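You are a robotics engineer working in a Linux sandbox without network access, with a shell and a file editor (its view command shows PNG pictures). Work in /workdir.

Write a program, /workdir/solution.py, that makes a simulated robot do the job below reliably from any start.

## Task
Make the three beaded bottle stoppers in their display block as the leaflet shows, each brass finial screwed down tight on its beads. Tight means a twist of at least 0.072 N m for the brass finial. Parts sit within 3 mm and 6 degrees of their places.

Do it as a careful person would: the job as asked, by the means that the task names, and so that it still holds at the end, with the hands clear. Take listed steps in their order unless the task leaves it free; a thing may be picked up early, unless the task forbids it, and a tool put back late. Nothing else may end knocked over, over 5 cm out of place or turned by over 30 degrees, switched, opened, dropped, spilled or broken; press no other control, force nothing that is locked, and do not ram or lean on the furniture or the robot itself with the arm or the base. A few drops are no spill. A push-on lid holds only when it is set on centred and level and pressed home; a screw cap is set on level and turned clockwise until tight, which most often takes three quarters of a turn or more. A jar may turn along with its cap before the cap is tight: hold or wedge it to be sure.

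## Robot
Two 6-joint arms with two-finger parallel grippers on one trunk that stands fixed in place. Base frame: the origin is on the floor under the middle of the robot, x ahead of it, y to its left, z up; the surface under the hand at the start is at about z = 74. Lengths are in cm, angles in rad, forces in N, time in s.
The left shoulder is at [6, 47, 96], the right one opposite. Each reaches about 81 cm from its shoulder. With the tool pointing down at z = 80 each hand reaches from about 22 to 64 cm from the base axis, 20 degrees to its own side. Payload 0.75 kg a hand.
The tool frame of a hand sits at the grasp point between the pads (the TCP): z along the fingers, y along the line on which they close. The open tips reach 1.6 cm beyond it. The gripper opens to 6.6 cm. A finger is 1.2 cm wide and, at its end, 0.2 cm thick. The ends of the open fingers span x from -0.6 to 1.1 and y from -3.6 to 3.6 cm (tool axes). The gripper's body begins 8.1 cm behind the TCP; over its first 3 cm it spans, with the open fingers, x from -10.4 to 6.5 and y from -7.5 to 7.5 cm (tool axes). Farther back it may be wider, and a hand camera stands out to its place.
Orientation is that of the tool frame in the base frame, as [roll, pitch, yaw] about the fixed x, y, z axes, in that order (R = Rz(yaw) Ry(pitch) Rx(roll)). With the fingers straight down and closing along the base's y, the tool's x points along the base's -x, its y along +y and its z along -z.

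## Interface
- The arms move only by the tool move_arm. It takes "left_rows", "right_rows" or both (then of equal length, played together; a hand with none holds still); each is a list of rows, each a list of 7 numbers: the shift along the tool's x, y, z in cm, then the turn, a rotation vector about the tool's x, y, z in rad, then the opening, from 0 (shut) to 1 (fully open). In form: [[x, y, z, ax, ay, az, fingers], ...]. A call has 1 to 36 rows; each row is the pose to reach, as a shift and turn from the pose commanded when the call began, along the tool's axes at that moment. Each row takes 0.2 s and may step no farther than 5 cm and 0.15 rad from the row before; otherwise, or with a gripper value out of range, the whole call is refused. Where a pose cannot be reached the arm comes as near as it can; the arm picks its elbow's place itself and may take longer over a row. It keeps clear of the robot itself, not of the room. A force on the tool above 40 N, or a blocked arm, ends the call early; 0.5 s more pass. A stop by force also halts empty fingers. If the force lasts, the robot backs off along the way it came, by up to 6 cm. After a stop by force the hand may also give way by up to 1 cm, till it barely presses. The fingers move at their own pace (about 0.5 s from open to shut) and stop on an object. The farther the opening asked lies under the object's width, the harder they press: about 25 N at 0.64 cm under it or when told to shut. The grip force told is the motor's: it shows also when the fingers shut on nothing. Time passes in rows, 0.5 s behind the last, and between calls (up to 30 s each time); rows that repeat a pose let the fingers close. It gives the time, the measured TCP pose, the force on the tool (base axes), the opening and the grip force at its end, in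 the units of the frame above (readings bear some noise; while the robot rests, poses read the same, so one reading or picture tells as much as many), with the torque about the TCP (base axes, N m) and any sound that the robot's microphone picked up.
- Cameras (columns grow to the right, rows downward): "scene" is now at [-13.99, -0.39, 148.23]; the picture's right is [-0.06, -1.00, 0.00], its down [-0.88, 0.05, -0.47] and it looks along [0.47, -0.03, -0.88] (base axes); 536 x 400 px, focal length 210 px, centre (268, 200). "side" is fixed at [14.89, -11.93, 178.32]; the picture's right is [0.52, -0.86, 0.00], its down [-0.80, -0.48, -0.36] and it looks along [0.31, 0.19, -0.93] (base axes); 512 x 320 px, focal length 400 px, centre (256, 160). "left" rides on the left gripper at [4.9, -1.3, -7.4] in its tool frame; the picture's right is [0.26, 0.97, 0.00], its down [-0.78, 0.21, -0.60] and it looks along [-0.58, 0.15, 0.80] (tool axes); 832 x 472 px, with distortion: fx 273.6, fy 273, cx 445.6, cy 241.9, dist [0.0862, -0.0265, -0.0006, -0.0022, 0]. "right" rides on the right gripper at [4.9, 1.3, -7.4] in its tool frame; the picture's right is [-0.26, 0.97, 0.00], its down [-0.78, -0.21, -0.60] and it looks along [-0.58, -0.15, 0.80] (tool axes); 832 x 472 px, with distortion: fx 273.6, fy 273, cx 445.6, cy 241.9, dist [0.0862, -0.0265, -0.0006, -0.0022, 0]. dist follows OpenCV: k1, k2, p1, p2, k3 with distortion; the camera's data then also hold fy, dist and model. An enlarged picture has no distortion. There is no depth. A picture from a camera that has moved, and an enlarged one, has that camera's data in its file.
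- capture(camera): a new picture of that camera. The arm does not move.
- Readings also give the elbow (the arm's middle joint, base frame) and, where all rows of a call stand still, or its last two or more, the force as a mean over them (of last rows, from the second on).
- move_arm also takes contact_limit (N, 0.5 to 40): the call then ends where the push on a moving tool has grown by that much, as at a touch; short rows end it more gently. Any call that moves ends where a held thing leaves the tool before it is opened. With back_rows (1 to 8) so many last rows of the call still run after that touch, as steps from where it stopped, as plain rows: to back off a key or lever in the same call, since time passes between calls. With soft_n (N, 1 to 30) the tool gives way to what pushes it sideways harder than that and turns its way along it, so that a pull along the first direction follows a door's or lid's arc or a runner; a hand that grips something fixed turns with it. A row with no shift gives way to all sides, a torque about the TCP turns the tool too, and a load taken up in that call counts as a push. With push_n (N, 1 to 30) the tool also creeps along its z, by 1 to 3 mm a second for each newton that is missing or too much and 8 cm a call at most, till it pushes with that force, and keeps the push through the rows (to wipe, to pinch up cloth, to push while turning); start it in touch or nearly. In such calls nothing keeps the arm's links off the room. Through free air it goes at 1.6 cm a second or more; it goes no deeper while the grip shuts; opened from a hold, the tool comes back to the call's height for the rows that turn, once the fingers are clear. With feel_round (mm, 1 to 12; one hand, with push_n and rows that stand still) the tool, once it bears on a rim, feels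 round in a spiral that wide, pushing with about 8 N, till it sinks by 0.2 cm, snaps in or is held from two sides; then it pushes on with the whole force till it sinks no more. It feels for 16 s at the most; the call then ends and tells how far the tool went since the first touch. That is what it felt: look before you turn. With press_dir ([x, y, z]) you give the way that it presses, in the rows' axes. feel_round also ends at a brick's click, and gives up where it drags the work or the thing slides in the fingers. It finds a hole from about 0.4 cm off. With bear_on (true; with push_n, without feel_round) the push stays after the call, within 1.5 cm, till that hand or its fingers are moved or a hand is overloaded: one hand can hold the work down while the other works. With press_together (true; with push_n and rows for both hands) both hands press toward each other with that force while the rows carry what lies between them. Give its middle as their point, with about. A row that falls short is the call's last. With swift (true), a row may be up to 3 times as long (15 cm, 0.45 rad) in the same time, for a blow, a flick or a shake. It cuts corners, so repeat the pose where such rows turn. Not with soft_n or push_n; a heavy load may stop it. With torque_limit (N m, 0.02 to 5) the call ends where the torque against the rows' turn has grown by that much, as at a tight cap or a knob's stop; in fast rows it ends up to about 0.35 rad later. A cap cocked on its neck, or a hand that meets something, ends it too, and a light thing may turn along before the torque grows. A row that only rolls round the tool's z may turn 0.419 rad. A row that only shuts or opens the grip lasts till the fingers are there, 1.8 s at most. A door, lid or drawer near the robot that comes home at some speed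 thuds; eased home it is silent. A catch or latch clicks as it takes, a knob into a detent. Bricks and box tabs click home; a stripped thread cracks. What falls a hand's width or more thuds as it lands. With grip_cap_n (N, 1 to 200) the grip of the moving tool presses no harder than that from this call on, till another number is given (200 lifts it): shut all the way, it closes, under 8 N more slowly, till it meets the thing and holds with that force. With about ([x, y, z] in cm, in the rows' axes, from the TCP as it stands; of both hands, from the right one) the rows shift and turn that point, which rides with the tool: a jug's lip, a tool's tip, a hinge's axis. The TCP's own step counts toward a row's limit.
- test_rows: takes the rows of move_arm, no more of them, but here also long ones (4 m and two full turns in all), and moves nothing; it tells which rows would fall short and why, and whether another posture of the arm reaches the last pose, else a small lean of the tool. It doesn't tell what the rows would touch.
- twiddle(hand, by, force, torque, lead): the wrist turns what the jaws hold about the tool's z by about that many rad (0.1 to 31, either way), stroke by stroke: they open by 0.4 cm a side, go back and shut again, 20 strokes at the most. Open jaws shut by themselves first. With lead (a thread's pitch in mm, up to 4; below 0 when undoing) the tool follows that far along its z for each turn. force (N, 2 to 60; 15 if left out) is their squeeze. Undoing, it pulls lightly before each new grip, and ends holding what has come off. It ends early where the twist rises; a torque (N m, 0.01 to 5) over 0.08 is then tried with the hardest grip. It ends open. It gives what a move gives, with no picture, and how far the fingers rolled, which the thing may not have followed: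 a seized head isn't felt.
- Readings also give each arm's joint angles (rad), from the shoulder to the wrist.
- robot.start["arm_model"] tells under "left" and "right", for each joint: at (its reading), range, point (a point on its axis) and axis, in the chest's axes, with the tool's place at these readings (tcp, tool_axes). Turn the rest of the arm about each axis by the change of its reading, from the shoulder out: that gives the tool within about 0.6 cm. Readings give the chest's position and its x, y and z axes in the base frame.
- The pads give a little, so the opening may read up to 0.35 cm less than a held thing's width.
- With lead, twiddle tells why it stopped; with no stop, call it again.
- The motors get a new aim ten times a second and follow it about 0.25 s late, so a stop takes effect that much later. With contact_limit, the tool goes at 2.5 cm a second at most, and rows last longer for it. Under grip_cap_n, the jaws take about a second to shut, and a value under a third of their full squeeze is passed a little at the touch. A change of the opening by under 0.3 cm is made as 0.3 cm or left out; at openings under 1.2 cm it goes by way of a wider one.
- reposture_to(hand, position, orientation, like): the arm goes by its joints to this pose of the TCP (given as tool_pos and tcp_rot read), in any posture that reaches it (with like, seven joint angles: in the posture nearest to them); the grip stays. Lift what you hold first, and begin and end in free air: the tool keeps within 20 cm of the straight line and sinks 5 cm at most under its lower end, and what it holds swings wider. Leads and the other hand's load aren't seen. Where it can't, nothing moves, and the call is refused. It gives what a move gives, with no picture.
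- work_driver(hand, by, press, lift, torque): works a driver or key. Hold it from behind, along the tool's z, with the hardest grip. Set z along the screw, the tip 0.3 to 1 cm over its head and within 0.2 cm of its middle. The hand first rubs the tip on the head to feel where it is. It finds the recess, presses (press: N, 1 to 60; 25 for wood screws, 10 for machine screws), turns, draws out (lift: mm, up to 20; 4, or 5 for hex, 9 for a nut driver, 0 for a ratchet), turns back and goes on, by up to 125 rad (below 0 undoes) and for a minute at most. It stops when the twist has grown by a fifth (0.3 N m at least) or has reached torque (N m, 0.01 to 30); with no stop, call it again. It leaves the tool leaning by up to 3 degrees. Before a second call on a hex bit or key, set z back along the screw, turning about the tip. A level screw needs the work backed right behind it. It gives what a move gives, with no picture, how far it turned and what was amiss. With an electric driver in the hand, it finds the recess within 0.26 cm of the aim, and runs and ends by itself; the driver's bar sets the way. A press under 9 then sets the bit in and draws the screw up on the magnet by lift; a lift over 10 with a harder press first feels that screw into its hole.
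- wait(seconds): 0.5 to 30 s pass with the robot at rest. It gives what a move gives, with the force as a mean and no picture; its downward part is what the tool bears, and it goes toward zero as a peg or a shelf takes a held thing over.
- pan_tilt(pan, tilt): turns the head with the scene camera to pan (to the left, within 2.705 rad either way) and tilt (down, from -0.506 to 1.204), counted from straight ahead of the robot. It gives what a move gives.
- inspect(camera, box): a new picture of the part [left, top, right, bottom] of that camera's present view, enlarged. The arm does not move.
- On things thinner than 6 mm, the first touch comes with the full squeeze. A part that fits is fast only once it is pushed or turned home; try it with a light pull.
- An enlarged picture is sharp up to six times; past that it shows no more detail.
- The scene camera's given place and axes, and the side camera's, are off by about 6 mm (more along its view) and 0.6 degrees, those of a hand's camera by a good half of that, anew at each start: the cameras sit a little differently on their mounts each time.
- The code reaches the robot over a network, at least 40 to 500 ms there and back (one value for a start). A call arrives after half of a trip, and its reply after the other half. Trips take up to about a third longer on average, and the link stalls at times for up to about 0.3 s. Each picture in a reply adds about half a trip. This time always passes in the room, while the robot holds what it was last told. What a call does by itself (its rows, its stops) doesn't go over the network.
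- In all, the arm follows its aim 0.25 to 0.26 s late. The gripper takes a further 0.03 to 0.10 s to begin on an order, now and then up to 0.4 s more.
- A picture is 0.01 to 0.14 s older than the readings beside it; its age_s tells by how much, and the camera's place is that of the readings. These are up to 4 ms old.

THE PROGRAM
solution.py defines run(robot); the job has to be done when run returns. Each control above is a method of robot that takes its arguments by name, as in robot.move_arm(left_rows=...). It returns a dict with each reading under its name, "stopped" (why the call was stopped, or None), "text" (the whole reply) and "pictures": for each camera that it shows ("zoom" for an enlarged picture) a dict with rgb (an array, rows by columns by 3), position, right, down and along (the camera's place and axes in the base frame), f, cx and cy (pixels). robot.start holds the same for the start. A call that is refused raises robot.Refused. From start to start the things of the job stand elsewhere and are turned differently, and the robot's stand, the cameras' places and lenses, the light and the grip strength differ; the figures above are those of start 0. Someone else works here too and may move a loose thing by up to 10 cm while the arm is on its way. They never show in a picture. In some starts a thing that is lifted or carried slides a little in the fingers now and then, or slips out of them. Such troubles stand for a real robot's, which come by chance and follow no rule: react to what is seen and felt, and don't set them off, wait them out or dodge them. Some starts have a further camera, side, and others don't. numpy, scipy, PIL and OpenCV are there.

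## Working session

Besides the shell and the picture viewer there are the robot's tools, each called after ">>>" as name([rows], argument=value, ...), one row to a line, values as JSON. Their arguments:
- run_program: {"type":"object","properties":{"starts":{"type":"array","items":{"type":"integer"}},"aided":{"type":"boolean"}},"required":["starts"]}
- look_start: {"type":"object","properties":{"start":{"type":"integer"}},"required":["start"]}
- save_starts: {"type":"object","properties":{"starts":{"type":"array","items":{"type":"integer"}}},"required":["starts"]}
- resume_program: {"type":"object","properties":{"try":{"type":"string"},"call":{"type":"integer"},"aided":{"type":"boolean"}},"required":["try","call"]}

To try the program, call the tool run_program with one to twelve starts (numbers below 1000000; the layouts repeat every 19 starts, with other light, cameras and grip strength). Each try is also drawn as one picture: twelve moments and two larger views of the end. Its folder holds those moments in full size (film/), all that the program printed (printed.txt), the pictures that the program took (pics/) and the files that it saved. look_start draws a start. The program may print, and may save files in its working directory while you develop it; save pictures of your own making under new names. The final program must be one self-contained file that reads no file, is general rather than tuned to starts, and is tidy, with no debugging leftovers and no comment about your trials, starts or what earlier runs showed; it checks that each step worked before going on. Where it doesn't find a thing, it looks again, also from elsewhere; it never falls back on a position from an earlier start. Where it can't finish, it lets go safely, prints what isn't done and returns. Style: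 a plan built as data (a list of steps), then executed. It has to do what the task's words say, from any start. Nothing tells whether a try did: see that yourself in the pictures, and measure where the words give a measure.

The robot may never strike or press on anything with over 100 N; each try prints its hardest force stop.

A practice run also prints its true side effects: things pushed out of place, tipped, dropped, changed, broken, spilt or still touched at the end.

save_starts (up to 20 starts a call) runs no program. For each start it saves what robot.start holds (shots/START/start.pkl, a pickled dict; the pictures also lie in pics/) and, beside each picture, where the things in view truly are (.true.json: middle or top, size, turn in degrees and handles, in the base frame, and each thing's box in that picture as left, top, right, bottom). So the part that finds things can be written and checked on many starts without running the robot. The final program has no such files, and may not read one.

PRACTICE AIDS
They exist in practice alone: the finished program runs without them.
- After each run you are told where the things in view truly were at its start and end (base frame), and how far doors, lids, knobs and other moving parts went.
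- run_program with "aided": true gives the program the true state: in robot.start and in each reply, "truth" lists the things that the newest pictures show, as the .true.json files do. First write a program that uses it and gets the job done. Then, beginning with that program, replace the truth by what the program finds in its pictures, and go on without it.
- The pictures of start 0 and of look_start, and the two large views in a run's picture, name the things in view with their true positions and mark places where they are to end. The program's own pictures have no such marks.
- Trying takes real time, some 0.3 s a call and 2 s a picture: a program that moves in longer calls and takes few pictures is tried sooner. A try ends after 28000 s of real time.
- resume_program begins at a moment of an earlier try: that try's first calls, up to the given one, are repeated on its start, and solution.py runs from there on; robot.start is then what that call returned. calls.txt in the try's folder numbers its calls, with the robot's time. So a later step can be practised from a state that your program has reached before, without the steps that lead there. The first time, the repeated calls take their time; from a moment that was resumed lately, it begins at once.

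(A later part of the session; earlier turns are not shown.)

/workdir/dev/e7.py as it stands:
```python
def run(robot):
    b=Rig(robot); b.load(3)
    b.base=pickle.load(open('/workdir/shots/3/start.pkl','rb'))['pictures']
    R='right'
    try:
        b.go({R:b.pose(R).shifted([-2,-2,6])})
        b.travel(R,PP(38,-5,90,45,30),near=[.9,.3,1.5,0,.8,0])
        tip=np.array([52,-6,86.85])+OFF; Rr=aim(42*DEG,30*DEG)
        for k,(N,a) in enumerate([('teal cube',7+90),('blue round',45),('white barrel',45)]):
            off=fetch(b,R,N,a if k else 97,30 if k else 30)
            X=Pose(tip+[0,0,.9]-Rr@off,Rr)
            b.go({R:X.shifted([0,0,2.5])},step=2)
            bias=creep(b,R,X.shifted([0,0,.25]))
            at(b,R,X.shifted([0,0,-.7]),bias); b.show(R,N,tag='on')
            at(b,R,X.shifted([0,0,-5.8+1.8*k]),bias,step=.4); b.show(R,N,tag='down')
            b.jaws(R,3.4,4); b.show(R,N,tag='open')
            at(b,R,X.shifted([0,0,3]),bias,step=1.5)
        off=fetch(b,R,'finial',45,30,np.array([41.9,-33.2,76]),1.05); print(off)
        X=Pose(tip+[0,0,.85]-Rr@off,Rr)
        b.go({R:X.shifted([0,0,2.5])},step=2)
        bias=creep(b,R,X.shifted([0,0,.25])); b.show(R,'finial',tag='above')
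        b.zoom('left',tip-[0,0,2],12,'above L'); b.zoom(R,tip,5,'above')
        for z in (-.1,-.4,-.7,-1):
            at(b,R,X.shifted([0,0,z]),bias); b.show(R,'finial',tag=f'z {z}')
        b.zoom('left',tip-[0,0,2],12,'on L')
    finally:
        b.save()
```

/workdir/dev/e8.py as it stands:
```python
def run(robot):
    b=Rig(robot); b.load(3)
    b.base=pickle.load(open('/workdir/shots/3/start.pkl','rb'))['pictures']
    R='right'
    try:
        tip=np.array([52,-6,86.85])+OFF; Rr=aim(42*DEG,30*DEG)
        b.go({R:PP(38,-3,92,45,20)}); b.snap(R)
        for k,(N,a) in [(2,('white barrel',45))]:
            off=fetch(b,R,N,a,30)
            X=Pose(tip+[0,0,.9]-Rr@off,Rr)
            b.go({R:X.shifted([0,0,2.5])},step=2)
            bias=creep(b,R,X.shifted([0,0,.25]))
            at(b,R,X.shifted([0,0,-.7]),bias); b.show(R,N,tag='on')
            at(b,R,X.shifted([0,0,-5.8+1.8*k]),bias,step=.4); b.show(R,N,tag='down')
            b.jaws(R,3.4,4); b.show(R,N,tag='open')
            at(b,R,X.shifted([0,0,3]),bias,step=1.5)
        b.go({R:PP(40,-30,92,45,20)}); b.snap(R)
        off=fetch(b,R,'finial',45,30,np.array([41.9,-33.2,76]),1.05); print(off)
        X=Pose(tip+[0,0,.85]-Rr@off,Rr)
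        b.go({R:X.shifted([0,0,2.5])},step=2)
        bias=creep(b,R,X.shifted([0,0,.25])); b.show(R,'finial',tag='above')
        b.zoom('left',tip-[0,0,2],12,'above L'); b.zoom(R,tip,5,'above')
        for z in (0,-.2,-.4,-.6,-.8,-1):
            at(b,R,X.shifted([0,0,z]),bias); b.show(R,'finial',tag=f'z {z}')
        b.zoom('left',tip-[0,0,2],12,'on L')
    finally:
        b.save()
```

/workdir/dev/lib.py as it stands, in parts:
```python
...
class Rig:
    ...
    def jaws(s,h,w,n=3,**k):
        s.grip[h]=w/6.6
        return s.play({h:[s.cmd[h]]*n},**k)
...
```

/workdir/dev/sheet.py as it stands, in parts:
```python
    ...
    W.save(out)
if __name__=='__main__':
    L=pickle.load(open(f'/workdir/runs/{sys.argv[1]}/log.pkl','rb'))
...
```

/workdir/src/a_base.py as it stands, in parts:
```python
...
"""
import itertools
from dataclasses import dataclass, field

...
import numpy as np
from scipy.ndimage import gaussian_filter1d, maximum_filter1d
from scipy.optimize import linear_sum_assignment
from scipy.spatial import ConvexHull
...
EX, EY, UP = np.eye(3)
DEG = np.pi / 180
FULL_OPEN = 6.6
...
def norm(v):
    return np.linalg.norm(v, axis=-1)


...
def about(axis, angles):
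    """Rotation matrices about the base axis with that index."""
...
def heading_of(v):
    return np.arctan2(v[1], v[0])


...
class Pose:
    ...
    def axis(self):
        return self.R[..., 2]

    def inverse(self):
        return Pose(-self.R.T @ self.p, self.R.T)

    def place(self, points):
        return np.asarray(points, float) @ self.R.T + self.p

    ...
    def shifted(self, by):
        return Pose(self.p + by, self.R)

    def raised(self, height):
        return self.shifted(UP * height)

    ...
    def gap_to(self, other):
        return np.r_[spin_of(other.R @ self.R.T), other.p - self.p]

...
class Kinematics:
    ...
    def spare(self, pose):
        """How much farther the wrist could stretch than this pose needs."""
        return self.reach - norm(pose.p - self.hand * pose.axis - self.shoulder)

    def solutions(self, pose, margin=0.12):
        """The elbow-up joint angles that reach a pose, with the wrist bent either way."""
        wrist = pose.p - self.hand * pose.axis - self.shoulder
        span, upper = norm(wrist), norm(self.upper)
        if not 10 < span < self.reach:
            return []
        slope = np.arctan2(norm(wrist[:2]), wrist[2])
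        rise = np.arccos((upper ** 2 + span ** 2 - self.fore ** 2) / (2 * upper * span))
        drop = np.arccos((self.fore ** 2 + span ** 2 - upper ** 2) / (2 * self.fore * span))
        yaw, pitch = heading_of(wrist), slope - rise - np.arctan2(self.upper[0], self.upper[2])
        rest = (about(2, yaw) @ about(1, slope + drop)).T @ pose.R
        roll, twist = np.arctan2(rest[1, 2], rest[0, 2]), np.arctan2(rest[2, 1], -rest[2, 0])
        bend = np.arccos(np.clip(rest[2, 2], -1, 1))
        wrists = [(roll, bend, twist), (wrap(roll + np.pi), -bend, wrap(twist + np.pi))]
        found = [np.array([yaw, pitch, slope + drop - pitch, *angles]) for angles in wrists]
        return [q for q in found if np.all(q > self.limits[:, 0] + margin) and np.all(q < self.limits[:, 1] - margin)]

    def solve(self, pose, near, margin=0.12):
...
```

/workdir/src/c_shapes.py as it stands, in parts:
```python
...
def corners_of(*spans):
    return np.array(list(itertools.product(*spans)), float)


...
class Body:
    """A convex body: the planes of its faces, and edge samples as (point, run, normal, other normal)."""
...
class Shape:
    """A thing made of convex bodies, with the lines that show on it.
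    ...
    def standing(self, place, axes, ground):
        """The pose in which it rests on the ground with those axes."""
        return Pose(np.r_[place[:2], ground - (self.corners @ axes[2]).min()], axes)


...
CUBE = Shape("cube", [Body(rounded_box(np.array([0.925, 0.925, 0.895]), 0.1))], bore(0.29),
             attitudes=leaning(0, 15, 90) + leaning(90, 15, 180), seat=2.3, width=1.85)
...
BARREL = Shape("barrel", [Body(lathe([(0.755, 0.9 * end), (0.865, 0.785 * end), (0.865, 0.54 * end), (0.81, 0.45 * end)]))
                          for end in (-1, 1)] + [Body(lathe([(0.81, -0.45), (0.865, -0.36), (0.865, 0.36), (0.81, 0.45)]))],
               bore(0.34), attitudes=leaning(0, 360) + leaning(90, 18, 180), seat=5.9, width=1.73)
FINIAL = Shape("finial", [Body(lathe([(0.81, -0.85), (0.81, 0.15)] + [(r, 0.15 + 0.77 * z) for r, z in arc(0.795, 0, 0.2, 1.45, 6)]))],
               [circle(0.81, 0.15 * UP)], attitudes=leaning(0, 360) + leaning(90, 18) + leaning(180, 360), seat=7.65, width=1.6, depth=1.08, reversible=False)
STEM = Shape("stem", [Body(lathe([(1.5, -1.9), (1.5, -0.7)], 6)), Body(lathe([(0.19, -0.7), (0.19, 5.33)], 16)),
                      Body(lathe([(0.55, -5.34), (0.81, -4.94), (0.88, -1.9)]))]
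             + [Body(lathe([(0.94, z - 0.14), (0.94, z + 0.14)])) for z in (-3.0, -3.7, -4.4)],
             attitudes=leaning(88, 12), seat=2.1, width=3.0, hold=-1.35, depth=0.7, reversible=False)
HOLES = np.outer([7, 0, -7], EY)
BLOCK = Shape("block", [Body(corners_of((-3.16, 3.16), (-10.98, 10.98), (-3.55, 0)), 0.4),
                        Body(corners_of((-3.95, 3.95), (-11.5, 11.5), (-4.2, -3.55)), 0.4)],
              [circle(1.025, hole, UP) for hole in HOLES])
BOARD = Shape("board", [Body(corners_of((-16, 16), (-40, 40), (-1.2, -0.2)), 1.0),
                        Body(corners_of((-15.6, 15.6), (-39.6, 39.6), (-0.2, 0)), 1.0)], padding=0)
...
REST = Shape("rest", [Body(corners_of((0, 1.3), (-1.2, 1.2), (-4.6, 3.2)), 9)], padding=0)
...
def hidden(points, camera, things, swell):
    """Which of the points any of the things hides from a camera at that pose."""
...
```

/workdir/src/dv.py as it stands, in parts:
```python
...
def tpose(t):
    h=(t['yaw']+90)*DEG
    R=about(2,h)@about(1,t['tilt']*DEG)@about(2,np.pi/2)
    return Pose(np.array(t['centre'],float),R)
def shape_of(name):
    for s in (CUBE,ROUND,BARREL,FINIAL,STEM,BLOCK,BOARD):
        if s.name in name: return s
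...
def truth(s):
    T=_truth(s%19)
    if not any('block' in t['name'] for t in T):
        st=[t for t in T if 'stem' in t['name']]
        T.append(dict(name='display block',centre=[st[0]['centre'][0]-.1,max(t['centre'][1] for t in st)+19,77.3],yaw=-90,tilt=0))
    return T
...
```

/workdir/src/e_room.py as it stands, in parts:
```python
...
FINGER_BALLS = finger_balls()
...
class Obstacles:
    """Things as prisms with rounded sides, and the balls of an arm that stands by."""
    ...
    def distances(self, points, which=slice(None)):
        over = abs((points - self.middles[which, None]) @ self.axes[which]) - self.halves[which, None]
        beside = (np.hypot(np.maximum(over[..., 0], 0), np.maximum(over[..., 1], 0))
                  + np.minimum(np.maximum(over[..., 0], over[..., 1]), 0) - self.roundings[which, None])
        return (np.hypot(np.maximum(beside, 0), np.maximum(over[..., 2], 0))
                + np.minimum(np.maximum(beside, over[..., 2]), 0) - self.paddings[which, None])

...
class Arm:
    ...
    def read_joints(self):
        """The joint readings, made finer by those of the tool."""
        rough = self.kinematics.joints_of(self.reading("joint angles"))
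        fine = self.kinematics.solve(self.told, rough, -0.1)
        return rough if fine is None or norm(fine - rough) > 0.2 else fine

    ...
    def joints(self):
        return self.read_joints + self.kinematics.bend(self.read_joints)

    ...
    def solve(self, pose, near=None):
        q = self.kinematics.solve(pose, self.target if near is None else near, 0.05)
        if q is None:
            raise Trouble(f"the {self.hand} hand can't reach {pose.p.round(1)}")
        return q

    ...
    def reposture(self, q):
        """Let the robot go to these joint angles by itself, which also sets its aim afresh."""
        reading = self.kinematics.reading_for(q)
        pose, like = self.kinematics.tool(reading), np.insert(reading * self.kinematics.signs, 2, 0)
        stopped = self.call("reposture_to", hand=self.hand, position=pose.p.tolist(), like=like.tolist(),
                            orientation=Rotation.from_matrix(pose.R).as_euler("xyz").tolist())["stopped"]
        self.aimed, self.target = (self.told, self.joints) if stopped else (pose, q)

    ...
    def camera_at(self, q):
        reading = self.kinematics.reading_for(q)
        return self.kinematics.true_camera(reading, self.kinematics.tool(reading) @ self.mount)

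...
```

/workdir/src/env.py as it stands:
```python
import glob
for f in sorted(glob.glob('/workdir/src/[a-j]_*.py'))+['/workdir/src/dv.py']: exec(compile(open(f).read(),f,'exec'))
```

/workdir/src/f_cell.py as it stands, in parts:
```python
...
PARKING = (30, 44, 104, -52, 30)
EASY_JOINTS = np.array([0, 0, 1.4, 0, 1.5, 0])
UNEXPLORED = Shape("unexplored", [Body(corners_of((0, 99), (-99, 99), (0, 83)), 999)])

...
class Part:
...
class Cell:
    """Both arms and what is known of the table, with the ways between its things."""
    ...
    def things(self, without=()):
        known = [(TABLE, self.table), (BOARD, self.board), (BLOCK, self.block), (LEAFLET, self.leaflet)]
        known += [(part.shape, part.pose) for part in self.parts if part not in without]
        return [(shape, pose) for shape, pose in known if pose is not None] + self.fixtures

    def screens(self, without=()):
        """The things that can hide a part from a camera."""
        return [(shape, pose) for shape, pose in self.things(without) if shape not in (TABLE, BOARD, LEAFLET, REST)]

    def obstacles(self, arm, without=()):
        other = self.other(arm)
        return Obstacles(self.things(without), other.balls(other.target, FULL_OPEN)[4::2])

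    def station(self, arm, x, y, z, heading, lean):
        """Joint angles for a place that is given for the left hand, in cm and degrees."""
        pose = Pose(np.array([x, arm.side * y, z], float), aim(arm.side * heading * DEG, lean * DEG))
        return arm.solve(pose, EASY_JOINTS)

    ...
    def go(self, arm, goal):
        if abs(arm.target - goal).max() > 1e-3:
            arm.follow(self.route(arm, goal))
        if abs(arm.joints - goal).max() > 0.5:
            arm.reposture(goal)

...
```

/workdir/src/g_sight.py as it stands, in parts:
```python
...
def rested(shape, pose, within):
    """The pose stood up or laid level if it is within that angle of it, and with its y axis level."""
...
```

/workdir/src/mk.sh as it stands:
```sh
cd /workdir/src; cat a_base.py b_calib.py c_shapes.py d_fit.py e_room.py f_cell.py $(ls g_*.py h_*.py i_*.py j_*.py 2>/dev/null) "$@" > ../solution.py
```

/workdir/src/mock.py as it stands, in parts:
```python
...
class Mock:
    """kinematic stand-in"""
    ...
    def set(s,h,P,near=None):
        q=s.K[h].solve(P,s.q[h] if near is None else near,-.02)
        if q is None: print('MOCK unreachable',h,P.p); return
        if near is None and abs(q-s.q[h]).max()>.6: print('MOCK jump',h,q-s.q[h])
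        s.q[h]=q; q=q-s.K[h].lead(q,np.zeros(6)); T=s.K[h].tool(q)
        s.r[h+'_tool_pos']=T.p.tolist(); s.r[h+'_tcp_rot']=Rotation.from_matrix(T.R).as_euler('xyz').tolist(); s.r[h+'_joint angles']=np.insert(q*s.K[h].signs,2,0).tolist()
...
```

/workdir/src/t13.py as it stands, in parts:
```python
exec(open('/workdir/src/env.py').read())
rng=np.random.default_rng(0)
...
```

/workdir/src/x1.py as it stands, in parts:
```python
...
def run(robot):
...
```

```bash
cd /workdir/src; cat > h_planner.py <<'E'


# ------------------------------------------------------------ planning grips

LEANS = np.array([-35, -30, -25, -20, -15, -10, 0, 10, 20, 30, 40, 50]) * DEG
HEADINGS = np.arange(-180, 180, 15) * DEG
STAND_OFF, LIFT, JAW_PLAY = 3.5, 3.0, 1.3
HOVER = 1.2
ROD_TIP = STEM.seat + STEM.top


def hand_at(shape, pose, axes):
    """Where a tool with these axes holds a part at that pose."""
    return Pose(pose.place(shape.hold * UP) - axes @ [0.22, 0, shape.depth], axes)


def mouth_of(shape):
    """Height over the block at which a part meets its hole or its rod."""
    return 0.0 if shape is STEM else ROD_TIP


@dataclass
class Reach:
    """A hand with a part between its jaws. Its joints are those at the part, drawn back, and lifted."""
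    arm: Arm
    lean: float
    tool: Pose
    part: Pose
    lift: float = LIFT
    cost: float = 0.0
    final: bool = False
    joints: list = None

    @property
    def grip(self):
        return self.tool.inverse() @ self.part

    def solve(self):
        """Whether the arm can do it. Stretched and twisted postures add to the cost."""
        kinematics = self.arm.kinematics
        poses = [self.tool, self.tool.shifted(-STAND_OFF * self.tool.axis), self.tool.raised(self.lift)]
        spare, self.joints = min(map(kinematics.spare, poses)), []
        for pose in poses if spare > 0.4 else []:
            q = kinematics.solve(pose, self.joints[0] if self.joints else EASY_JOINTS)
            if q is not None and abs(q[4]) > 0.2 and all(abs(q - other).max() < 0.8 for other in self.joints):
                self.joints.append(q)
        if len(self.joints) < 3:
            return False
        roll, bend, twist = abs(self.joints[0][3:])
        self.cost += (0.25 * max(2.5 - spare, 0) + 0.08 * (roll + twist) + max(0.5 - bend, 0)
                      + 0.4 * abs(self.lean - 30 * DEG))
        return True


def room_for(obstacles, arm, q, opening):
    """The arm's free room at these joints. The fingers may all but touch, the rest keeps off."""
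    gaps = obstacles.gaps(arm.balls(q, opening))
    return min(gaps[:2 * len(FINGER_BALLS)].min() + 0.1, gaps[2 * len(FINGER_BALLS):].min() - 0.5)


class Planner:
    """Finds the cheapest row of picks and puts that brings a part to a hole, or just out of the way.

    Parts are put down in between to change hands, to turn them, or to stand them up.
    """

    def __init__(self, cell, part, hole, whim=0.0):
        self.cell, self.part, self.shape, self.hole, self.whim = cell, part, part.shape, hole, whim
        self.obstacles = {arm: cell.obstacles(arm, [part], parked=True) for arm in cell.arms}
        self.spots = self.free_spots()

    def free_spots(self):
        places = self.cell.board.place(corners_of(np.arange(-13, -3, 1.5), np.arange(-36, 37, 1.5), (0,)))
        rooms = Obstacles(self.cell.screens([self.part]) + self.cell.fixtures, []).distances(places + UP).min(0)
        places = places[rooms > self.shape.radius + 2.5]
        wishes = np.array([(34, y) for y in (0, -12, 12, -26, 26)])
        return places[np.unique(norm(places[:, None, :2] - wishes).argmin(0))] if len(places) else []

    def picks(self, pose):
        turned = abs(pose.axis[2]) > 0.99 and self.shape is not CUBE
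        turns = HEADINGS if turned else HEADINGS[::12 if self.shape is STEM else 6]
        for arm, turn, lean in itertools.product(self.cell.arms, turns, LEANS):
            tool = hand_at(self.shape, pose, aim(heading_of(pose.R[:, 1]) - np.pi / 2 + turn, lean))
            endwise = abs(tool.R[:, 1] @ pose.axis) > 0.3
            afar = norm(arm.pose.gap_to(tool.shifted(-STAND_OFF * tool.axis)) * [8, 8, 8, 1, 1, 1]) > 1.5
            yield Reach(arm, lean, tool, pose, cost=0.4 * endwise + 0.15 * afar)

    def puts(self, pick):
        shape, arm, grip = self.shape, pick.arm, pick.grip
        leans = {pick.lean: 0}
        for end in [grip, grip @ Pose(np.zeros(3), about(0, np.pi))][:1 + shape.reversible]:
            lean = np.arctan2(-end.axis[0], -end.axis[2])
            if abs(end.axis[1]) > 0.1 or not -36 * DEG < lean < 76 * DEG:
                continue
            if shape is not STEM and lean < 73 * DEG:
                leans[min(lean, LEANS[-1])] = 1.5 * max(lean - LEANS[-1], 0)
            if self.hole is not None and (shape is not FINIAL or 0 < lean < 45 * DEG):
                lift = mouth_of(shape) + HOVER - shape.bottom - shape.seat
                for axes in (aim(heading, lean) for heading in HEADINGS):
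                    seat = Pose(self.cell.seat(shape, self.hole), axes @ end.R)
                    yield Reach(arm, lean, seat @ end.inverse(), seat, lift, final=True)
        for (lean, risk), spot, heading in itertools.product(leans.items(), self.spots, HEADINGS):
            rest = shape.standing(spot, aim(heading, lean) @ grip.R, spot[2] + 0.1)
            yield Reach(arm, lean, rest @ grip.inverse(), rest, cost=1.5 + risk, final=self.hole is None)

    def crowding(self, reach, picking):
        """The cost of tight room and of a poor view, or None where the arm would hit something."""
        arm, opening = reach.arm, self.shape.width + JAW_PLAY
        at, back, lifted = reach.joints
        ways = [at, (at + back) / 2, back, lifted, at + (lifted - at) * 0.8 / reach.lift]
        rooms = [room_for(self.obstacles[arm], arm, q, opening) for q in ways]
        unseen = picking and hidden(reach.part.p[None], arm.camera_at(back), self.cell.screens([self.part]), 0.2)[0]
        return None if min(rooms) < 0 or unseen else 1.2 * max(0.8 - min(rooms[1:]), 0)

    def outcome(self, way):
        """What a way leads to: a grip in a hand, or a pose on the board."""
        last = way[-1]
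        if len(way) % 2:
            return last.arm, round(last.lean, 2), tuple(last.grip.axis.round(1))
        pose = rested(self.shape, last.part, 0.45)
        return tuple(pose.p[:2].round()), tuple(pose.R.round(1).ravel())

    def next_reaches(self, way):
        if len(way) % 2:
            return self.puts(way[-1])
        if not way:
            return self.picks(self.part.pose)
        put = way[-1].part
        return self.picks(self.shape.standing(put.p, rested(self.shape, put, 0.45).R, self.cell.board.p[2]))

    def best(self):
        """Cost and reaches of the cheapest way. Room is only measured for the reaches that come up."""
        queue, order, seen = [(0.0, 0, [], True)], itertools.count(1), set()
        while queue:
            cost, _, way, measured = heapq.heappop(queue)
            if way and not way[-1].final and self.outcome(way) in seen:
                continue
            if not measured:
                extra = self.crowding(way[-1], len(way) % 2)
                if extra is not None:
                    heapq.heappush(queue, (cost + extra, next(order), way, True))
            elif way and way[-1].final:
                return cost, way
            elif len(way) < 8:
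                seen.add(self.outcome(way) if way else None)
                for reach in filter(Reach.solve, self.next_reaches(way)):
                    whim = self.whim * np.random.random()
                    heapq.heappush(queue, (cost + reach.cost + whim, next(order), way + [reach], False))
        return np.inf, None
E
python3 - <<'E'
s=open('/workdir/src/a_base.py').read()
s=s.replace("import itertools\n","import heapq\nimport itertools\n").replace("from scipy.ndimage import gaussian_filter1d, maximum_filter1d\n","")
open('/workdir/src/a_base.py','w').write(s)
s=open('/workdir/src/f_cell.py').read()
s=s.replace('''    def obstacles(self, arm, without=()):
        other = self.other(arm)
        return Obstacles(self.things(without), other.balls(other.target, FULL_OPEN)[4::2])
''','''    def seat(self, shape, hole):
        return self.block.place(HOLES[hole] + shape.seat * UP)

    def obstacles(self, arm, without=(), parked=False):
        """All that this arm must keep off, with the other arm where it is or where it parks."""
        other = self.other(arm)
        balls = other.balls(self.station(other, *PARKING) if parked else other.target, FULL_OPEN)
        return Obstacles(self.things(without) + [(TRUNK, Pose(np.zeros(3)))], balls[4::2])
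''')
s=s.replace('''UNEXPLORED = ''','''TRUNK = Shape("trunk", [Body(corners_of((-20, 10), (-20, 20), (0, 160)), 999)])
UNEXPLORED = ''')
open('/workdir/src/f_cell.py','w').write(s)
E
cat > t15.py <<'E'
exec(open('/workdir/src/env.py').read())
from mock import Mock
DESIGN=[['teal cube','white round','pink barrel'],['purple cube','yellow round','teal barrel'],['pink cube','blue round','white barrel']]
def truth_cell(s):
    T=truth(s); b=[t for t in T if 'block' in t['name']][0]; parts=[]
    for t in T:
        S=shape_of(t['name'])
        if S in(BLOCK,BOARD): continue
        P=tpose(t); P=Pose(P.p,about(2,(t['yaw']+90)*DEG)@about(1,t['tilt']*DEG)); parts.append(Part(S,'steel' if S is STEM else t['name'].split()[0],rested(S,P,.15)))
    cell=Cell(Mock(s,globals()),parts); cell.block=Pose(np.array(b['centre'])+2.1*UP); cell.board=Pose(cell.block.p+[-6.5,0,-4.2])
    cell.leaflet=Pose(cell.block.p+[11.3 if s%19!=1 else 10.5,-4,-5.4],about(1,30*DEG)); cell.fixtures=[(REST,p.pose) for p in parts if p.shape is STEM]
    for a in cell.arms: a.reposture(cell.station(a,*PARKING))
    return cell
def show(way): return ' '.join('%s%s(%d,%d)'%(r.arm.hand[0].upper() if i%2==0 else '>','' if i%2==0 or r.final else '@%.0f,%.0f'%tuple(r.part.p[:2]),round(np.degrees(heading_of(r.tool.R[:,1])-np.pi/2)+540)%360-180,round(np.degrees(r.lean))) for i,r in enumerate(way))
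if __name__=='__main__':
  ORDER=eval(os.environ.get('ORDER','(1,0,2)'))
  for s in map(int,sys.argv[1:]):
    cell=truth_cell(s); out=[]; tot=0; t0=time.time(); moves=0
    for h in ORDER:
        for name in ['steel stem']+DESIGN[h]+['brass finial']:
            C=[p for p in cell.parts if str(p)==name and p.hole is None]
            if not C: continue
            R=[(*Planner(cell,p,h).best(),p) for p in C]; c,w,p=min(R,key=lambda r:r[0])
            if w is None: out.append(f'  NONE {name} h{h} {p.pose.p}'); p.pose=Pose(cell.seat(p.shape,h)); p.hole=h; continue
            if c>1.7: out.append(f'  {name} h{h} {p.pose.p[:2].round()} {c:.1f} {show(w)}')
            tot+=c; moves+=len(w)//2; p.pose=w[-1].part; p.hole=h
    print(s,cell.block.p[:2],'cost %.1f moves %d time %.0f'%(tot,moves,time.time()-t0)); print('\n'.join(out))
E
(timeout 550 python3 t15.py 0 1 2 3 > /tmp/a.txt 2>&1 &  timeout 550 python3 t15.py 12 9 8 17 > /tmp/b.txt 2>&1; wait); cat /tmp/a.txt /tmp/b.txt
```

```text
0 [52.  1.] cost 6.6 moves 12 time 43
  NONE steel stem h1 [ 52.1 -18.   76.5]
  NONE steel stem h0 [ 52.1 -24.2  76.5]
  NONE steel stem h2 [ 52.1 -30.4  76.5]
1 [52. 11.] cost 4.9 moves 11 time 75
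  NONE steel stem h1 [ 52.1 -14.2  76.5]
  NONE yellow round h1 [59.  10.7 76.1]
  NONE steel stem h0 [ 52.1 -20.4  76.5]
  NONE steel stem h2 [52.1 -8.  76.5]
2 [57. -4.] cost 4.9 moves 12 time 37
  NONE steel stem h1 [ 57.1 -23.   76.5]
  NONE steel stem h0 [ 57.1 -29.2  76.5]
  NONE steel stem h2 [ 57.1 -35.4  76.5]
3 [52.  1.] cost 4.1 moves 11 time 65
  NONE steel stem h1 [ 52.1 -18.   76.5]
  NONE steel stem h0 [ 52.1 -24.2  76.5]
  NONE pink barrel h0 [59.9  5.6 76.1]
  NONE steel stem h2 [ 52.1 -30.4  76.5]
12 [52. 21.] cost 7.3 moves 12 time 68
  NONE steel stem h1 [ 52.1 -10.4  76.5]
  NONE steel stem h0 [52.1 -4.2 76.5]
  teal cube h0 [28. 29.] 3.0 L(-41,40) >@34,26(-45,40) L(-45,-20) >(-15,70)
  NONE steel stem h2 [52.1  2.  76.5]
  NONE pink cube h2 [60.6 17.  76.1]
9 [47. -4.] cost 5.7 moves 12 time 70
  NONE steel stem h1 [ 47.1 -23.   76.5]
  NONE steel stem h0 [ 47.1 -29.2  76.5]
  NONE steel stem h2 [ 47.1 -35.4  76.5]
8 [52.  1.] cost 5.4 moves 11 time 57
  NONE steel stem h1 [ 52.1 -18.   76.5]
  NONE steel stem h0 [ 52.1 -24.2  76.5]
  NONE steel stem h2 [ 52.1 -30.4  76.5]
  NONE pink cube h2 [60.3 -7.1 76.1]
17 [52.  1.] cost 7.9 moves 13 time 83
  NONE steel stem h1 [ 52.1 -18.   76.5]
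  NONE steel stem h0 [ 52.1 -24.2  76.5]
  NONE steel stem h2 [ 52.1 -30.4  76.5]
  brass finial h2 [ 46. -40.] 3.3 R(-80,-35) >@34,-12(45,50) R(120,30) >(45,30)
```

```bash
cd /workdir/src; cat > t16.py <<'E'
__name__='x'; exec(open('/workdir/src/t15.py').read())
def why(cell,p,r,picking):
    arm=r.arm; T=cell.things([p]); out=[]
    for nm,q in zip(('at','back','lift'),r.joints):
        B=arm.balls(q,p.shape.width+JAW_PLAY); nf=2*len(FINGER_BALLS)
        for t in T+[(TRUNK,Pose(np.zeros(3)))]:
            g=Obstacles([t],[]).gaps(B); f,h=g[:nf].min()+.1,g[nf:].min()-.5
            if f<0: out.append(f'{nm}:{t[0].name} finger {f:.2f}')
            if h<0: out.append(f'{nm}:{t[0].name} hand{g[nf:].argmin()} {h:.2f}')
    if picking and hidden(r.part.p[None],arm.camera_at(r.joints[1]),cell.screens([p]),.2)[0]: out.append('unseen')
    return out
if len(sys.argv)>1:
  cell=truth_cell(int(sys.argv[1])); p=[p for p in cell.parts if sys.argv[2] in str(p)][-1]; P=Planner(cell,p,1); print(p,p.pose.p)
  for r in filter(Reach.solve,P.picks(p.pose)):
    if p.shape is STEM or abs(r.lean/DEG-25)<16: print(show([r]),round(r.cost,2),why(cell,p,r,1)[:3])
    if p.shape is STEM and abs(r.lean+20*DEG)<.01:
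        for u in filter(Reach.solve,P.puts(r)):
            if u.final: print('    ',show([r,u]),np.degrees(u.joints[0]).round(),why(cell,p,u,0))
E
python3 t16.py 0 stem; python3 t16.py 3 "pink barrel"
```

```text
steel stem [ 52.1 -30.4  76.5]
R(-180,-35) 1.06 []
R(-180,-30) 1.03 []
R(-180,-25) 0.93 []
R(-180,-20) 0.79 []
R(-180,-15) 0.69 []
R(-180,-10) 0.65 []
R(-180,0) 0.58 []
R(-180,10) 0.52 []
R(-180,20) 0.46 []
R(0,-25) 0.57 []
R(0,-20) 0.53 []
     R(0,-20) >(15,70) [ 58.  57.  74.  72. -42. -50.] ['at:block finger -0.17', 'at:cube hand15 -0.28']
     R(0,-20) >(30,70) [ 53.  53.  83.  43. -32. -30.] ['at:block finger -0.19']
     R(0,-20) >(45,70) [ 47.  52.  87.   3. -29.  -2.] ['at:block finger -0.19']
     R(0,-20) >(60,70) [ 41.  53.  84. -37. -31.  26.] ['at:block finger -0.19', 'at:block hand14 -1.56']
     R(0,-20) >(75,70) [ 36.  56.  76. -68. -40.  47.] ['at:block finger -0.19', 'at:block hand14 -3.14']
     R(0,-20) >(90,70) [  32.   63.   61.   90.   53. -119.] ['at:block finger -0.17', 'at:block hand14 -3.13']
R(0,-15) 0.49 []
R(0,-10) 0.46 []
R(0,0) 0.39 []
R(0,10) 0.33 []
R(0,20) 0.36 []
R(0,30) 0.57 []
R(0,40) 0.56 []
R(0,50) 0.39 []
pink barrel [59.9  5.6 76.1]
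L(-60,40) 0.34 ['at:block finger -1.00', 'at:block hand14 -0.78']
L(-45,40) 0.39 ['at:block finger -1.38', 'at:block hand14 -1.74', 'back:block finger -0.20']
L(-30,40) 0.39 ['at:block finger -1.44', 'at:block hand14 -1.74', 'back:block finger -0.20']
L(-15,40) 0.34 ['at:block finger -1.17', 'at:block hand14 -1.74', 'back:block finger -0.20']
```

```bash
cd /workdir/src; cat > t17.py <<'E'
__name__='x'; import sys; sys.argv=sys.argv[:1]; exec(open('/workdir/src/t16.py').read())
cell=truth_cell(3); K=cell.arms[0].kinematics; print(K.upper,K.fore,K.hand,K.limits.T, cell.arms[0].robot.start['arm_model']['left']['range'])
p=[p for p in cell.parts if 'pink barrel' in str(p)][0]
for ln in (20,25,30,35):
    T=hand_at(BARREL,p.pose,aim(-40*DEG,ln*DEG)); print(ln,K.spare(T),np.degrees(K.solutions(T,-.3)).round(1))
E
python3 t17.py; grep -n "FINGERS\|finger" /workdir/dev/*.py | head -20; ls /workdir/dev /workdir/pics
```

```text
[ 5.95 -0.   30.  ] 30.004742958405753 19.973066865156174 [[-3.05 -1.82  0.03 -3.05 -1.83 -3.05]
 [ 3.05  1.22  3.11  3.05  2.2   3.05]] [[-3.05433, 3.05433], [-1.81514, 1.22173], [0.0, 0.0], [0.03491, 3.10669], [-3.05433, 3.05433], [-1.8326, 2.19911], [-3.05433, 3.05433]]
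20 -0.4350700458998489 []
25 1.250969069804455 [[ -37.2   68.    34.6   -1.5   52.5    3.5]
 [ -37.2   68.    34.6  178.5  -52.5 -176.5]]
30 2.858859199245302 [[ -37.1   62.9   46.6   -2.2   40.6    4.2]
 [ -37.1   62.9   46.6  177.8  -40.6 -175.8]]
35 4.36915059868128 [[ -37.    59.8   55.    -3.4   30.3    5.4]
 [ -37.    59.8   55.   176.6  -30.3 -174.6]]
/workdir/dev/base.py:9:    """az: heading of the tool's -x; tilt>0 points the fingers toward that heading"""
/workdir/dev/d_rig.py:10:        s.grip={h:(s.read[h+'_opening']/6.6 if s.read[h+'_finger_force']<3 else 0) for h in HANDS}
/workdir/dev/d_rig.py:57:        print(tag,'t',r['clock'],'tcp',T.p,'open',r[h+'_opening'],r[h+'_finger_force'],'F',r[h+'_force'],'T',r[h+'_wrist_torque'],r['stopped'] or '',{k:v for k,v in r.items() if 'sound' in k or 'hear' in k})
/workdir/dev/lib.py:59:    """Tool axes with level jaws, the fingers leaning from straight down toward a heading."""
/workdir/dev/lib.py:357:        s.grip={h:(s.read[h+'_opening']/6.6 if s.read[h+'_finger_force']<3 else 0) for h in HANDS}
/workdir/dev/lib.py:404:        print(tag,'t',r['clock'],'tcp',T.p,'open',r[h+'_opening'],r[h+'_finger_force'],'F',r[h+'_force'],'T',r[h+'_wrist_torque'],r['stopped'] or '',{k:v for k,v in r.items() if 'sound' in k or 'hear' in k})
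/workdir/dev/p1_kin.py:59:    """Tool axes with level jaws, the fingers leaning from straight down toward a heading."""
/workdir/dev:
base.py
cal10.pkl
cal3.pkl
cal4.pkl
d_rig.py
dv.py
e1.py
e10.py
e11.py
e12.py
e13.py
e14.py
e15.py
e16.py
e17.py
e2.py
e3.py
e4.py
e5.py
e6.py
e7.py
e8.py
e9.py
lib.py
mk.sh
ncal3.pkl
p1_kin.py
p2_calib.py
plan19.pkl
plan20.pkl
plan26.pkl
plan28.pkl
plan31.pkl
plan36.pkl
pts19.pkl
pts20.pkl
pts26.pkl
pts28.pkl
pts31.pkl
pts36.pkl
sheet.py
t_cal.py
t_lag.py

/workdir/pics:
a.png
b.png
ba3.pkl
barrel.png
block.png
cube.png
finial.png
mask.png
round.png
scenes.png
sides.png
stem.png
```

```bash
cd /workdir/src; python3 - <<'E'
s=open('a_base.py').read()
s=s.replace('''        return [q for q in found if np.all(q > self.limits[:, 0] + margin) and np.all(q < self.limits[:, 1] - margin)]
''','''        lower, upper = self.limits.T + self.errors[:6] + margin * np.outer([1, -1], [1, 0.25, 1, 1, 1, 1])
        return [q for q in found if np.all((lower < q) & (q < upper))]
''')
open('a_base.py','w').write(s)
s=open('e_room.py').read()
s=s.replace("self.kinematics.solve(self.told, rough, -0.1)","self.kinematics.solve(self.told, rough, -1.0)")
s=s.replace("self.target if near is None else near, 0.05)","self.target if near is None else near, 0.0)")
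open('e_room.py','w').write(s)
s=open('h_planner.py').read()
s=s.replace("LEANS = np.array([-35, -30, -25, -20, -15, -10, 0, 10, 20, 30, 40, 50]) * DEG","LEANS = np.arange(-35, 51, 5) * DEG")
s=s.replace('''@dataclass
class Reach''','''def release_of(shape):
    """Height over its seat at which a part is let go."""
    return {STEM: 0.55, FINIAL: 0.45}.get(shape, 0.25)


@dataclass
class Reach''')
s=s.replace("lift = mouth_of(shape) + HOVER - shape.bottom - shape.seat\n","lift = mouth_of(shape) + HOVER - shape.bottom - shape.seat - release_of(shape)\n")
s=s.replace("seat = Pose(self.cell.seat(shape, self.hole), axes @ end.R)","seat = Pose(self.cell.seat(shape, self.hole), axes @ end.R).raised(release_of(shape))")
open('h_planner.py','w').write(s)
E
cat > t18.py <<'E'
__name__='x'; exec(open('/workdir/src/t15.py').read())
import cProfile
cell=truth_cell(3); p=[p for p in cell.parts if 'white round' in str(p)][0]
cProfile.run('print(show(Planner(cell,p,1).best()[1]))',sort='cumtime')
E
python3 t18.py | head -40
```

```text
R(60,35) >(45,35)
         628269 function calls (628261 primitive calls) in 1.137 seconds

   Ordered by: cumulative time

   ncalls  tottime  percall  cumtime  percall filename:lineno(function)
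        1    0.000    0.000    1.138    1.138 {built-in method builtins.exec}
        1    0.001    0.001    1.138    1.138 <string>:1(<module>)
        1    0.008    0.008    1.130    1.130 h_planner.py:136(best)
      865    0.020    0.000    0.757    0.001 h_planner.py:84(picks)
      864    0.001    0.000    0.540    0.001 e_room.py:82(pose)
     3482    0.008    0.000    0.494    0.000 a_base.py:180(solve)
      864    0.002    0.000    0.492    0.001 e_room.py:78(joints)
     3482    0.165    0.000    0.419    0.000 a_base.py:162(solutions)
     1728    0.008    0.000    0.337    0.000 e_room.py:71(read_joints)
     1128    0.017    0.000    0.331    0.000 h_planner.py:43(solve)
    24449    0.028    0.000    0.208    0.000 a_base.py:28(norm)
    24449    0.107    0.000    0.177    0.000 _linalg.py:2623(norm)
      864    0.006    0.000    0.154    0.000 a_base.py:114(gap_to)
      866    0.005    0.000    0.154    0.000 a_base.py:194(bend)
    20561    0.116    0.000    0.133    0.000 a_base.py:46(about)
      864    0.038    0.000    0.130    0.000 a_base.py:41(spin_of)
      866    0.023    0.000    0.125    0.000 a_base.py:184(loads)
     4625    0.008    0.000    0.109    0.000 {built-in method builtins.min}
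     1745    0.033    0.000    0.094    0.000 a_base.py:145(links)
    36856    0.068    0.000    0.068    0.000 {method 'reduce' of 'numpy.ufunc' objects}
     1728    0.046    0.000    0.062    0.000 e_room.py:67(told)
     6210    0.008    0.000    0.062    0.000 a_base.py:182(<lambda>)
     9556    0.011    0.000    0.055    0.000 fromnumeric.py:2589(all)
      864    0.027    0.000    0.055    0.000 numeric.py:2373(isclose)
    10420    0.020    0.000    0.050    0.000 fromnumeric.py:89(_wrapreduction_any_all)
     2055    0.035    0.000    0.047    0.000 _index_tricks_impl.py:344(__getitem__)
      867    0.001    0.000    0.047    0.000 a_base.py:155(tool)
     3384    0.011    0.000    0.040    0.000 a_base.py:158(spare)
     3482    0.007    0.000    0.034    0.000 fromnumeric.py:2241(clip)
     4346    0.004    0.000    0.029    0.000 fromnumeric.py:51(_wrapfunc)
     1769    0.008    0.000    0.025    0.000 a_base.py:32(unit)
     3482    0.015    0.000    0.024    0.000 numeric.py:910(outer)
     3482    0.007    0.000    0.022    0.000 {method 'clip' of 'numpy.generic' objects}
     1130    0.004    0.000    0.021    0.000 a_base.py:78(aim)
```

```bash
cd /workdir/src; python3 - <<'E'
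s=open('h_planner.py').read()
s=s.replace('''            afar = norm(arm.pose.gap_to(tool.shifted(-STAND_OFF * tool.axis)) * [8, 8, 8, 1, 1, 1]) > 1.5
''','''            afar = norm(hands[arm].p + STAND_OFF * tool.axis - tool.p) + 6 * norm((hands[arm].R - tool.R).ravel()) > 1.5
''').replace('''        for arm, turn, lean in itertools.product(self.cell.arms, turns, LEANS):
''','''        hands = {arm: arm.pose for arm in self.cell.arms}
        for arm, turn, lean in itertools.product(hands, turns, LEANS):
''')
open('h_planner.py','w').write(s)
s=open('a_base.py').read()
s=s.replace("    return np.linalg.norm(v, axis=-1)\n","    return np.sqrt(np.square(v).sum(-1))\n")
open('a_base.py','w').write(s)
E
(timeout 570 python3 t15.py 0 1 2 3 4 5 6 7 8 9 > /tmp/a.txt 2>&1 &  timeout 570 python3 t15.py 10 11 12 13 14 15 16 17 18 > /tmp/b.txt 2>&1; wait); cat /tmp/a.txt /tmp/b.txt
```

```text
0 [52.  1.] cost 9.7 moves 13 time 41
  NONE purple cube h1 [40.5  1.8 76.1]
  steel stem h0 [ 52. -24.] 1.8 R(0,-20) >(30,70)
  NONE teal cube h0 [32.1 32.4 76.1]
  pink cube h2 [28. 14.] 1.7 L(-140,-15) >(-30,75)
1 [52. 11.] cost 10.9 moves 13 time 81
  NONE purple cube h1 [51.5 27.2 76.1]
  NONE yellow round h1 [59.  10.7 76.1]
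  steel stem h0 [52. -8.] 2.8 R(0,25) >@34,4(60,25) L(60,-20) >(-30,70)
  NONE teal cube h0 [55.6 47.  76.1]
  steel stem h2 [ 52. -14.] 2.9 R(0,30) >@34,12(60,30) L(60,-20) >(-15,70)
  NONE pink cube h2 [60.4 30.2 76.1]
2 [57. -4.] cost 9.8 moves 14 time 53
  NONE purple cube h1 [37.  31.1 76.1]
  steel stem h0 [ 57. -29.] 3.0 R(0,10) >@38,-22(45,10) R(45,-35) >(15,55)
  NONE teal cube h0 [53.9 28.  76.1]
  steel stem h2 [ 57. -23.] 2.8 R(0,15) >@38,-12(45,15) R(45,-20) >(30,70)
  NONE pink cube h2 [37.1 10.7 76.1]
3 [52.  1.] cost 6.4 moves 11 time 52
  NONE purple cube h1 [56.7 26.2 76.1]
  steel stem h0 [ 52. -24.] 1.8 R(0,-20) >(30,70)
  NONE teal cube h0 [29.6  3.2 76.1]
  NONE pink barrel h0 [59.9  5.6 76.1]
  NONE pink cube h2 [48.7 40.1 76.1]
4 [52. -4.] cost 7.0 moves 12 time 45
  NONE purple cube h1 [47.6 10.6 76.1]
  steel stem h0 [ 52. -23.] 1.8 R(0,-20) >(30,70)
  NONE teal cube h0 [40.7 33.7 76.1]
  NONE pink cube h2 [44.1  1.9 76.1]
5 [52.  1.] cost 7.6 moves 11 time 50
  NONE purple cube h1 [57.7 22.8 76.1]
  NONE yellow round h1 [60.   7.4 76.1]
  steel stem h0 [ 52. -24.] 1.8 R(0,-20) >(30,70)
  NONE teal cube h0 [41.1 42.4 74.9]
  NONE pink cube h2 [35.7 38.3 76.1]
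6 [57. -4.] cost 11.5 moves 13 time 48
  NONE teal cube h0 [34.9 35.2 76.1]
  steel stem h2 [ 57. -23.] 2.8 R(0,15) >@38,-12(45,15) R(45,-20) >(30,70)
  NONE pink cube h2 [58.7 35.5 76.1]
  blue round h2 [59. 17.] 2.1 L(-30,15) >@38,12(-45,15) R(60,30) >(30,30)
7 [52.  1.] cost 8.0 moves 12 time 53
  NONE purple cube h1 [29.6  3.7 76.1]
  steel stem h0 [ 52. -24.] 1.8 R(0,-20) >(30,70)
  NONE teal cube h0 [49.3 34.1 76.1]
  NONE pink cube h2 [53.7 16.5 76.1]
8 [52.  1.] cost 8.4 moves 12 time 45
  NONE purple cube h1 [30.1 32.4 76.1]
  steel stem h0 [ 52. -24.] 1.8 R(0,-20) >(30,70)
  NONE teal cube h0 [46.8 18.9 76.1]
  NONE pink cube h2 [60.3 -7.1 76.1]
9 [47. -4.] cost 7.1 moves 13 time 31
  NONE purple cube h1 [27.2 12.5 76.1]
  NONE pink cube h2 [32.2 11.4 76.1]
10 [52.  1.] cost 6.5 moves 12 time 50
  NONE purple cube h1 [49.9 16.9 76.1]
  steel stem h0 [ 52. -24.] 1.8 R(0,-20) >(30,70)
  NONE teal cube h0 [58.7 35.1 76.1]
  NONE pink cube h2 [54.3 27.3 76.1]
11 [52.  1.] cost 6.6 moves 12 time 44
  NONE purple cube h1 [33.  14.1 76.1]
  steel stem h0 [ 52. -24.] 1.8 R(0,-20) >(30,70)
  NONE teal cube h0 [34.4 35.1 76.1]
  NONE pink cube h2 [48.5 34.6 76.1]
12 [52. 21.] cost 14.8 moves 17 time 57
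  steel stem h1 [52. -4.] 2.7 R(0,30) >@34,12(60,30) L(60,-30) >(-30,60)
  NONE purple cube h1 [43.8 62.3 74.9]
  steel stem h0 [ 52. -10.] 2.8 R(0,30) >@34,12(60,30) L(60,-20) >(-30,70)
  teal cube h0 [28. 29.] 3.2 L(-41,40) >@34,26(-45,40) L(-45,-25) >(-15,65)
  steel stem h2 [52.  2.] 2.9 L(0,40) >@34,26(-45,40) L(-45,-20) >(-15,70)
  NONE pink cube h2 [60.6 17.  76.1]
13 [57. -4.] cost 9.6 moves 14 time 52
  NONE purple cube h1 [63.9 22.4 76.1]
  steel stem h0 [ 57. -23.] 2.8 R(0,25) >@38,12(60,25) L(60,-20) >(-45,70)
  NONE teal cube h0 [36.7 -4.1 76.1]
  NONE pink cube h2 [39.7 26.5 76.1]
  blue round h2 [61. 33.] 2.1 L(-15,15) >@38,12(-45,15) R(60,30) >(30,30)
14 [47. -4.] cost 5.3 moves 12 time 47
  NONE purple cube h1 [48.3 27.8 76.1]
  NONE teal cube h0 [32.6 12.9 76.1]
  NONE pink cube h2 [35.6 34.3 76.1]
15 [57. -4.] cost 11.8 moves 15 time 55
  NONE purple cube h1 [36.5 26.8 76.1]
  steel stem h0 [ 57. -29.] 3.0 R(0,20) >@38,-6(75,20) L(75,-20) >(-45,70)
  NONE teal cube h0 [34.8 13.2 76.1]
  steel stem h2 [ 57. -23.] 2.8 R(0,15) >@38,-12(45,15) R(45,-25) >(30,65)
  NONE pink cube h2 [38.7 18.2 76.1]
  blue round h2 [49. 18.] 2.1 L(-30,15) >@38,12(-45,15) R(60,30) >(30,30)
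16 [52.  1.] cost 7.3 moves 12 time 46
  NONE purple cube h1 [43.8 37.  76.1]
  steel stem h0 [ 52. -24.] 1.8 R(0,-20) >(30,70)
  NONE teal cube h0 [38.1 10.2 76.1]
  NONE pink cube h2 [32.   9.5 76.1]
17 [52.  1.] cost 10.7 moves 13 time 78
  NONE purple cube h1 [47.9 29.  76.1]
  steel stem h0 [ 52. -24.] 1.8 R(0,-20) >(30,70)
  NONE teal cube h0 [29.8  6.7 76.1]
  NONE pink cube h2 [42.2  9.1 76.1]
  brass finial h2 [ 46. -40.] 3.3 R(-80,-35) >@34,12(120,50) R(60,30) >(45,30)
18 [52.  1.] cost 7.6 moves 13 time 39
  NONE purple cube h1 [51.4 35.  76.1]
  steel stem h0 [ 52. -24.] 1.8 R(0,-20) >(30,70)
  NONE pink cube h2 [38.8 15.  76.1]
```

```bash
cd /workdir/src; sed -i 's/p.pose=w\[-1\].part; p.hole=h/p.pose=w[-1].part.raised(-release_of(p.shape)); p.hole=h/' t15.py; cat > t17.py <<'E'
__name__='x'; import sys; sys.argv=sys.argv[:1]; exec(open('/workdir/src/t16.py').read())
for s,name in ((1,'yellow'),(3,'pink barrel'),(5,'yellow'),(8,'pink cube'),(12,'pink cube'),(9,'pink barrel'),(5,'pink barrel')):
    cell=truth_cell(s); p=[p for p in cell.parts if name in str(p)][0]; P=Planner(cell,p,None); print(s,p,p.pose.p,round(np.degrees(heading_of(p.pose.R[:,0]))),cell.block.p)
    L=[]
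    for r in filter(Reach.solve,P.picks(p.pose)):
        m=min(room_for(P.obstacles[r.arm],r.arm,q,p.shape.width+JAW_PLAY) for q in r.joints); L.append((-m,show([r]),round(r.cost,2),why(cell,p,r,1)[:4]))
    for l in sorted(L)[:4]: print('   ',round(-l[0],2),*l[1:])
E
python3 t17.py
```

```text
1 yellow round [59.  10.7 76.1] 0 [52.  11.  79.4]
    -0.03 L(0,20) 0.46 ['at:block finger -0.03']
    -0.13 L(-15,15) 0.64 ['at:block finger -0.13']
    -0.35 L(-30,15) 0.53 ['at:block finger -0.35']
    -0.46 L(0,25) 0.28 ['at:block finger -0.46']
3 pink barrel [59.9  5.6 76.1] 0 [52.   1.  79.4]
    -0.6 L(-15,30) 0.36 ['at:block finger -0.60', 'at:block hand14 -0.09']
    -0.69 L(-60,30) 0.36 ['at:block finger -0.69']
    -0.73 L(105,-35) 1.0 ['at:block finger -0.73']
    -0.74 L(-75,40) 0.37 ['at:block finger -0.74']
5 yellow round [60.   7.4 76.1] 0 [52.   1.  79.4]
    -0.09 L(0,30) 0.48 ['at:block finger -0.06', 'at:block hand14 -0.09']
    -0.18 L(-15,25) 0.47 ['at:block finger -0.18']
    -0.45 L(-75,35) 0.36 ['at:block finger -0.45']
    -0.48 L(105,-30) 1.01 ['at:block finger -0.48']
8 pink cube [60.3 -7.1 76.1] 129 [52.   1.  79.4]
    -0.28 R(39,25) 0.36 ['at:block finger -0.28']
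    -0.62 R(39,30) 0.16 ['at:block finger -0.62']
    -0.88 R(39,35) 0.2 ['at:block finger -0.88']
    -1.08 R(39,40) 0.4 ['at:block finger -1.08', 'at:block hand15 -0.01', 'back:block finger -0.14']
12 pink cube [60.6 17.  76.1] -104 [52.  21.  79.4]
    0.28 L(-14,10) 0.57 []
    0.27 L(166,-10) 0.81 []
    0.26 L(-14,15) 0.29 []
    0.25 L(166,-15) 0.7 []
9 pink barrel [54.7  7.  76.1] 0 [47.  -4.  79.4]
    0.28 L(-30,10) 0.73 []
    0.28 L(-45,10) 0.71 []
    0.27 L(165,-10) 1.04 []
    0.26 L(-15,15) 0.39 []
5 pink barrel [60.1 11.7 76.1] 0 [52.   1.  79.4]
    0.26 L(-45,15) 0.65 []
    0.26 L(-30,15) 0.61 []
    0.25 L(165,-15) 1.01 []
    0.24 L(-15,20) 0.27 []
```

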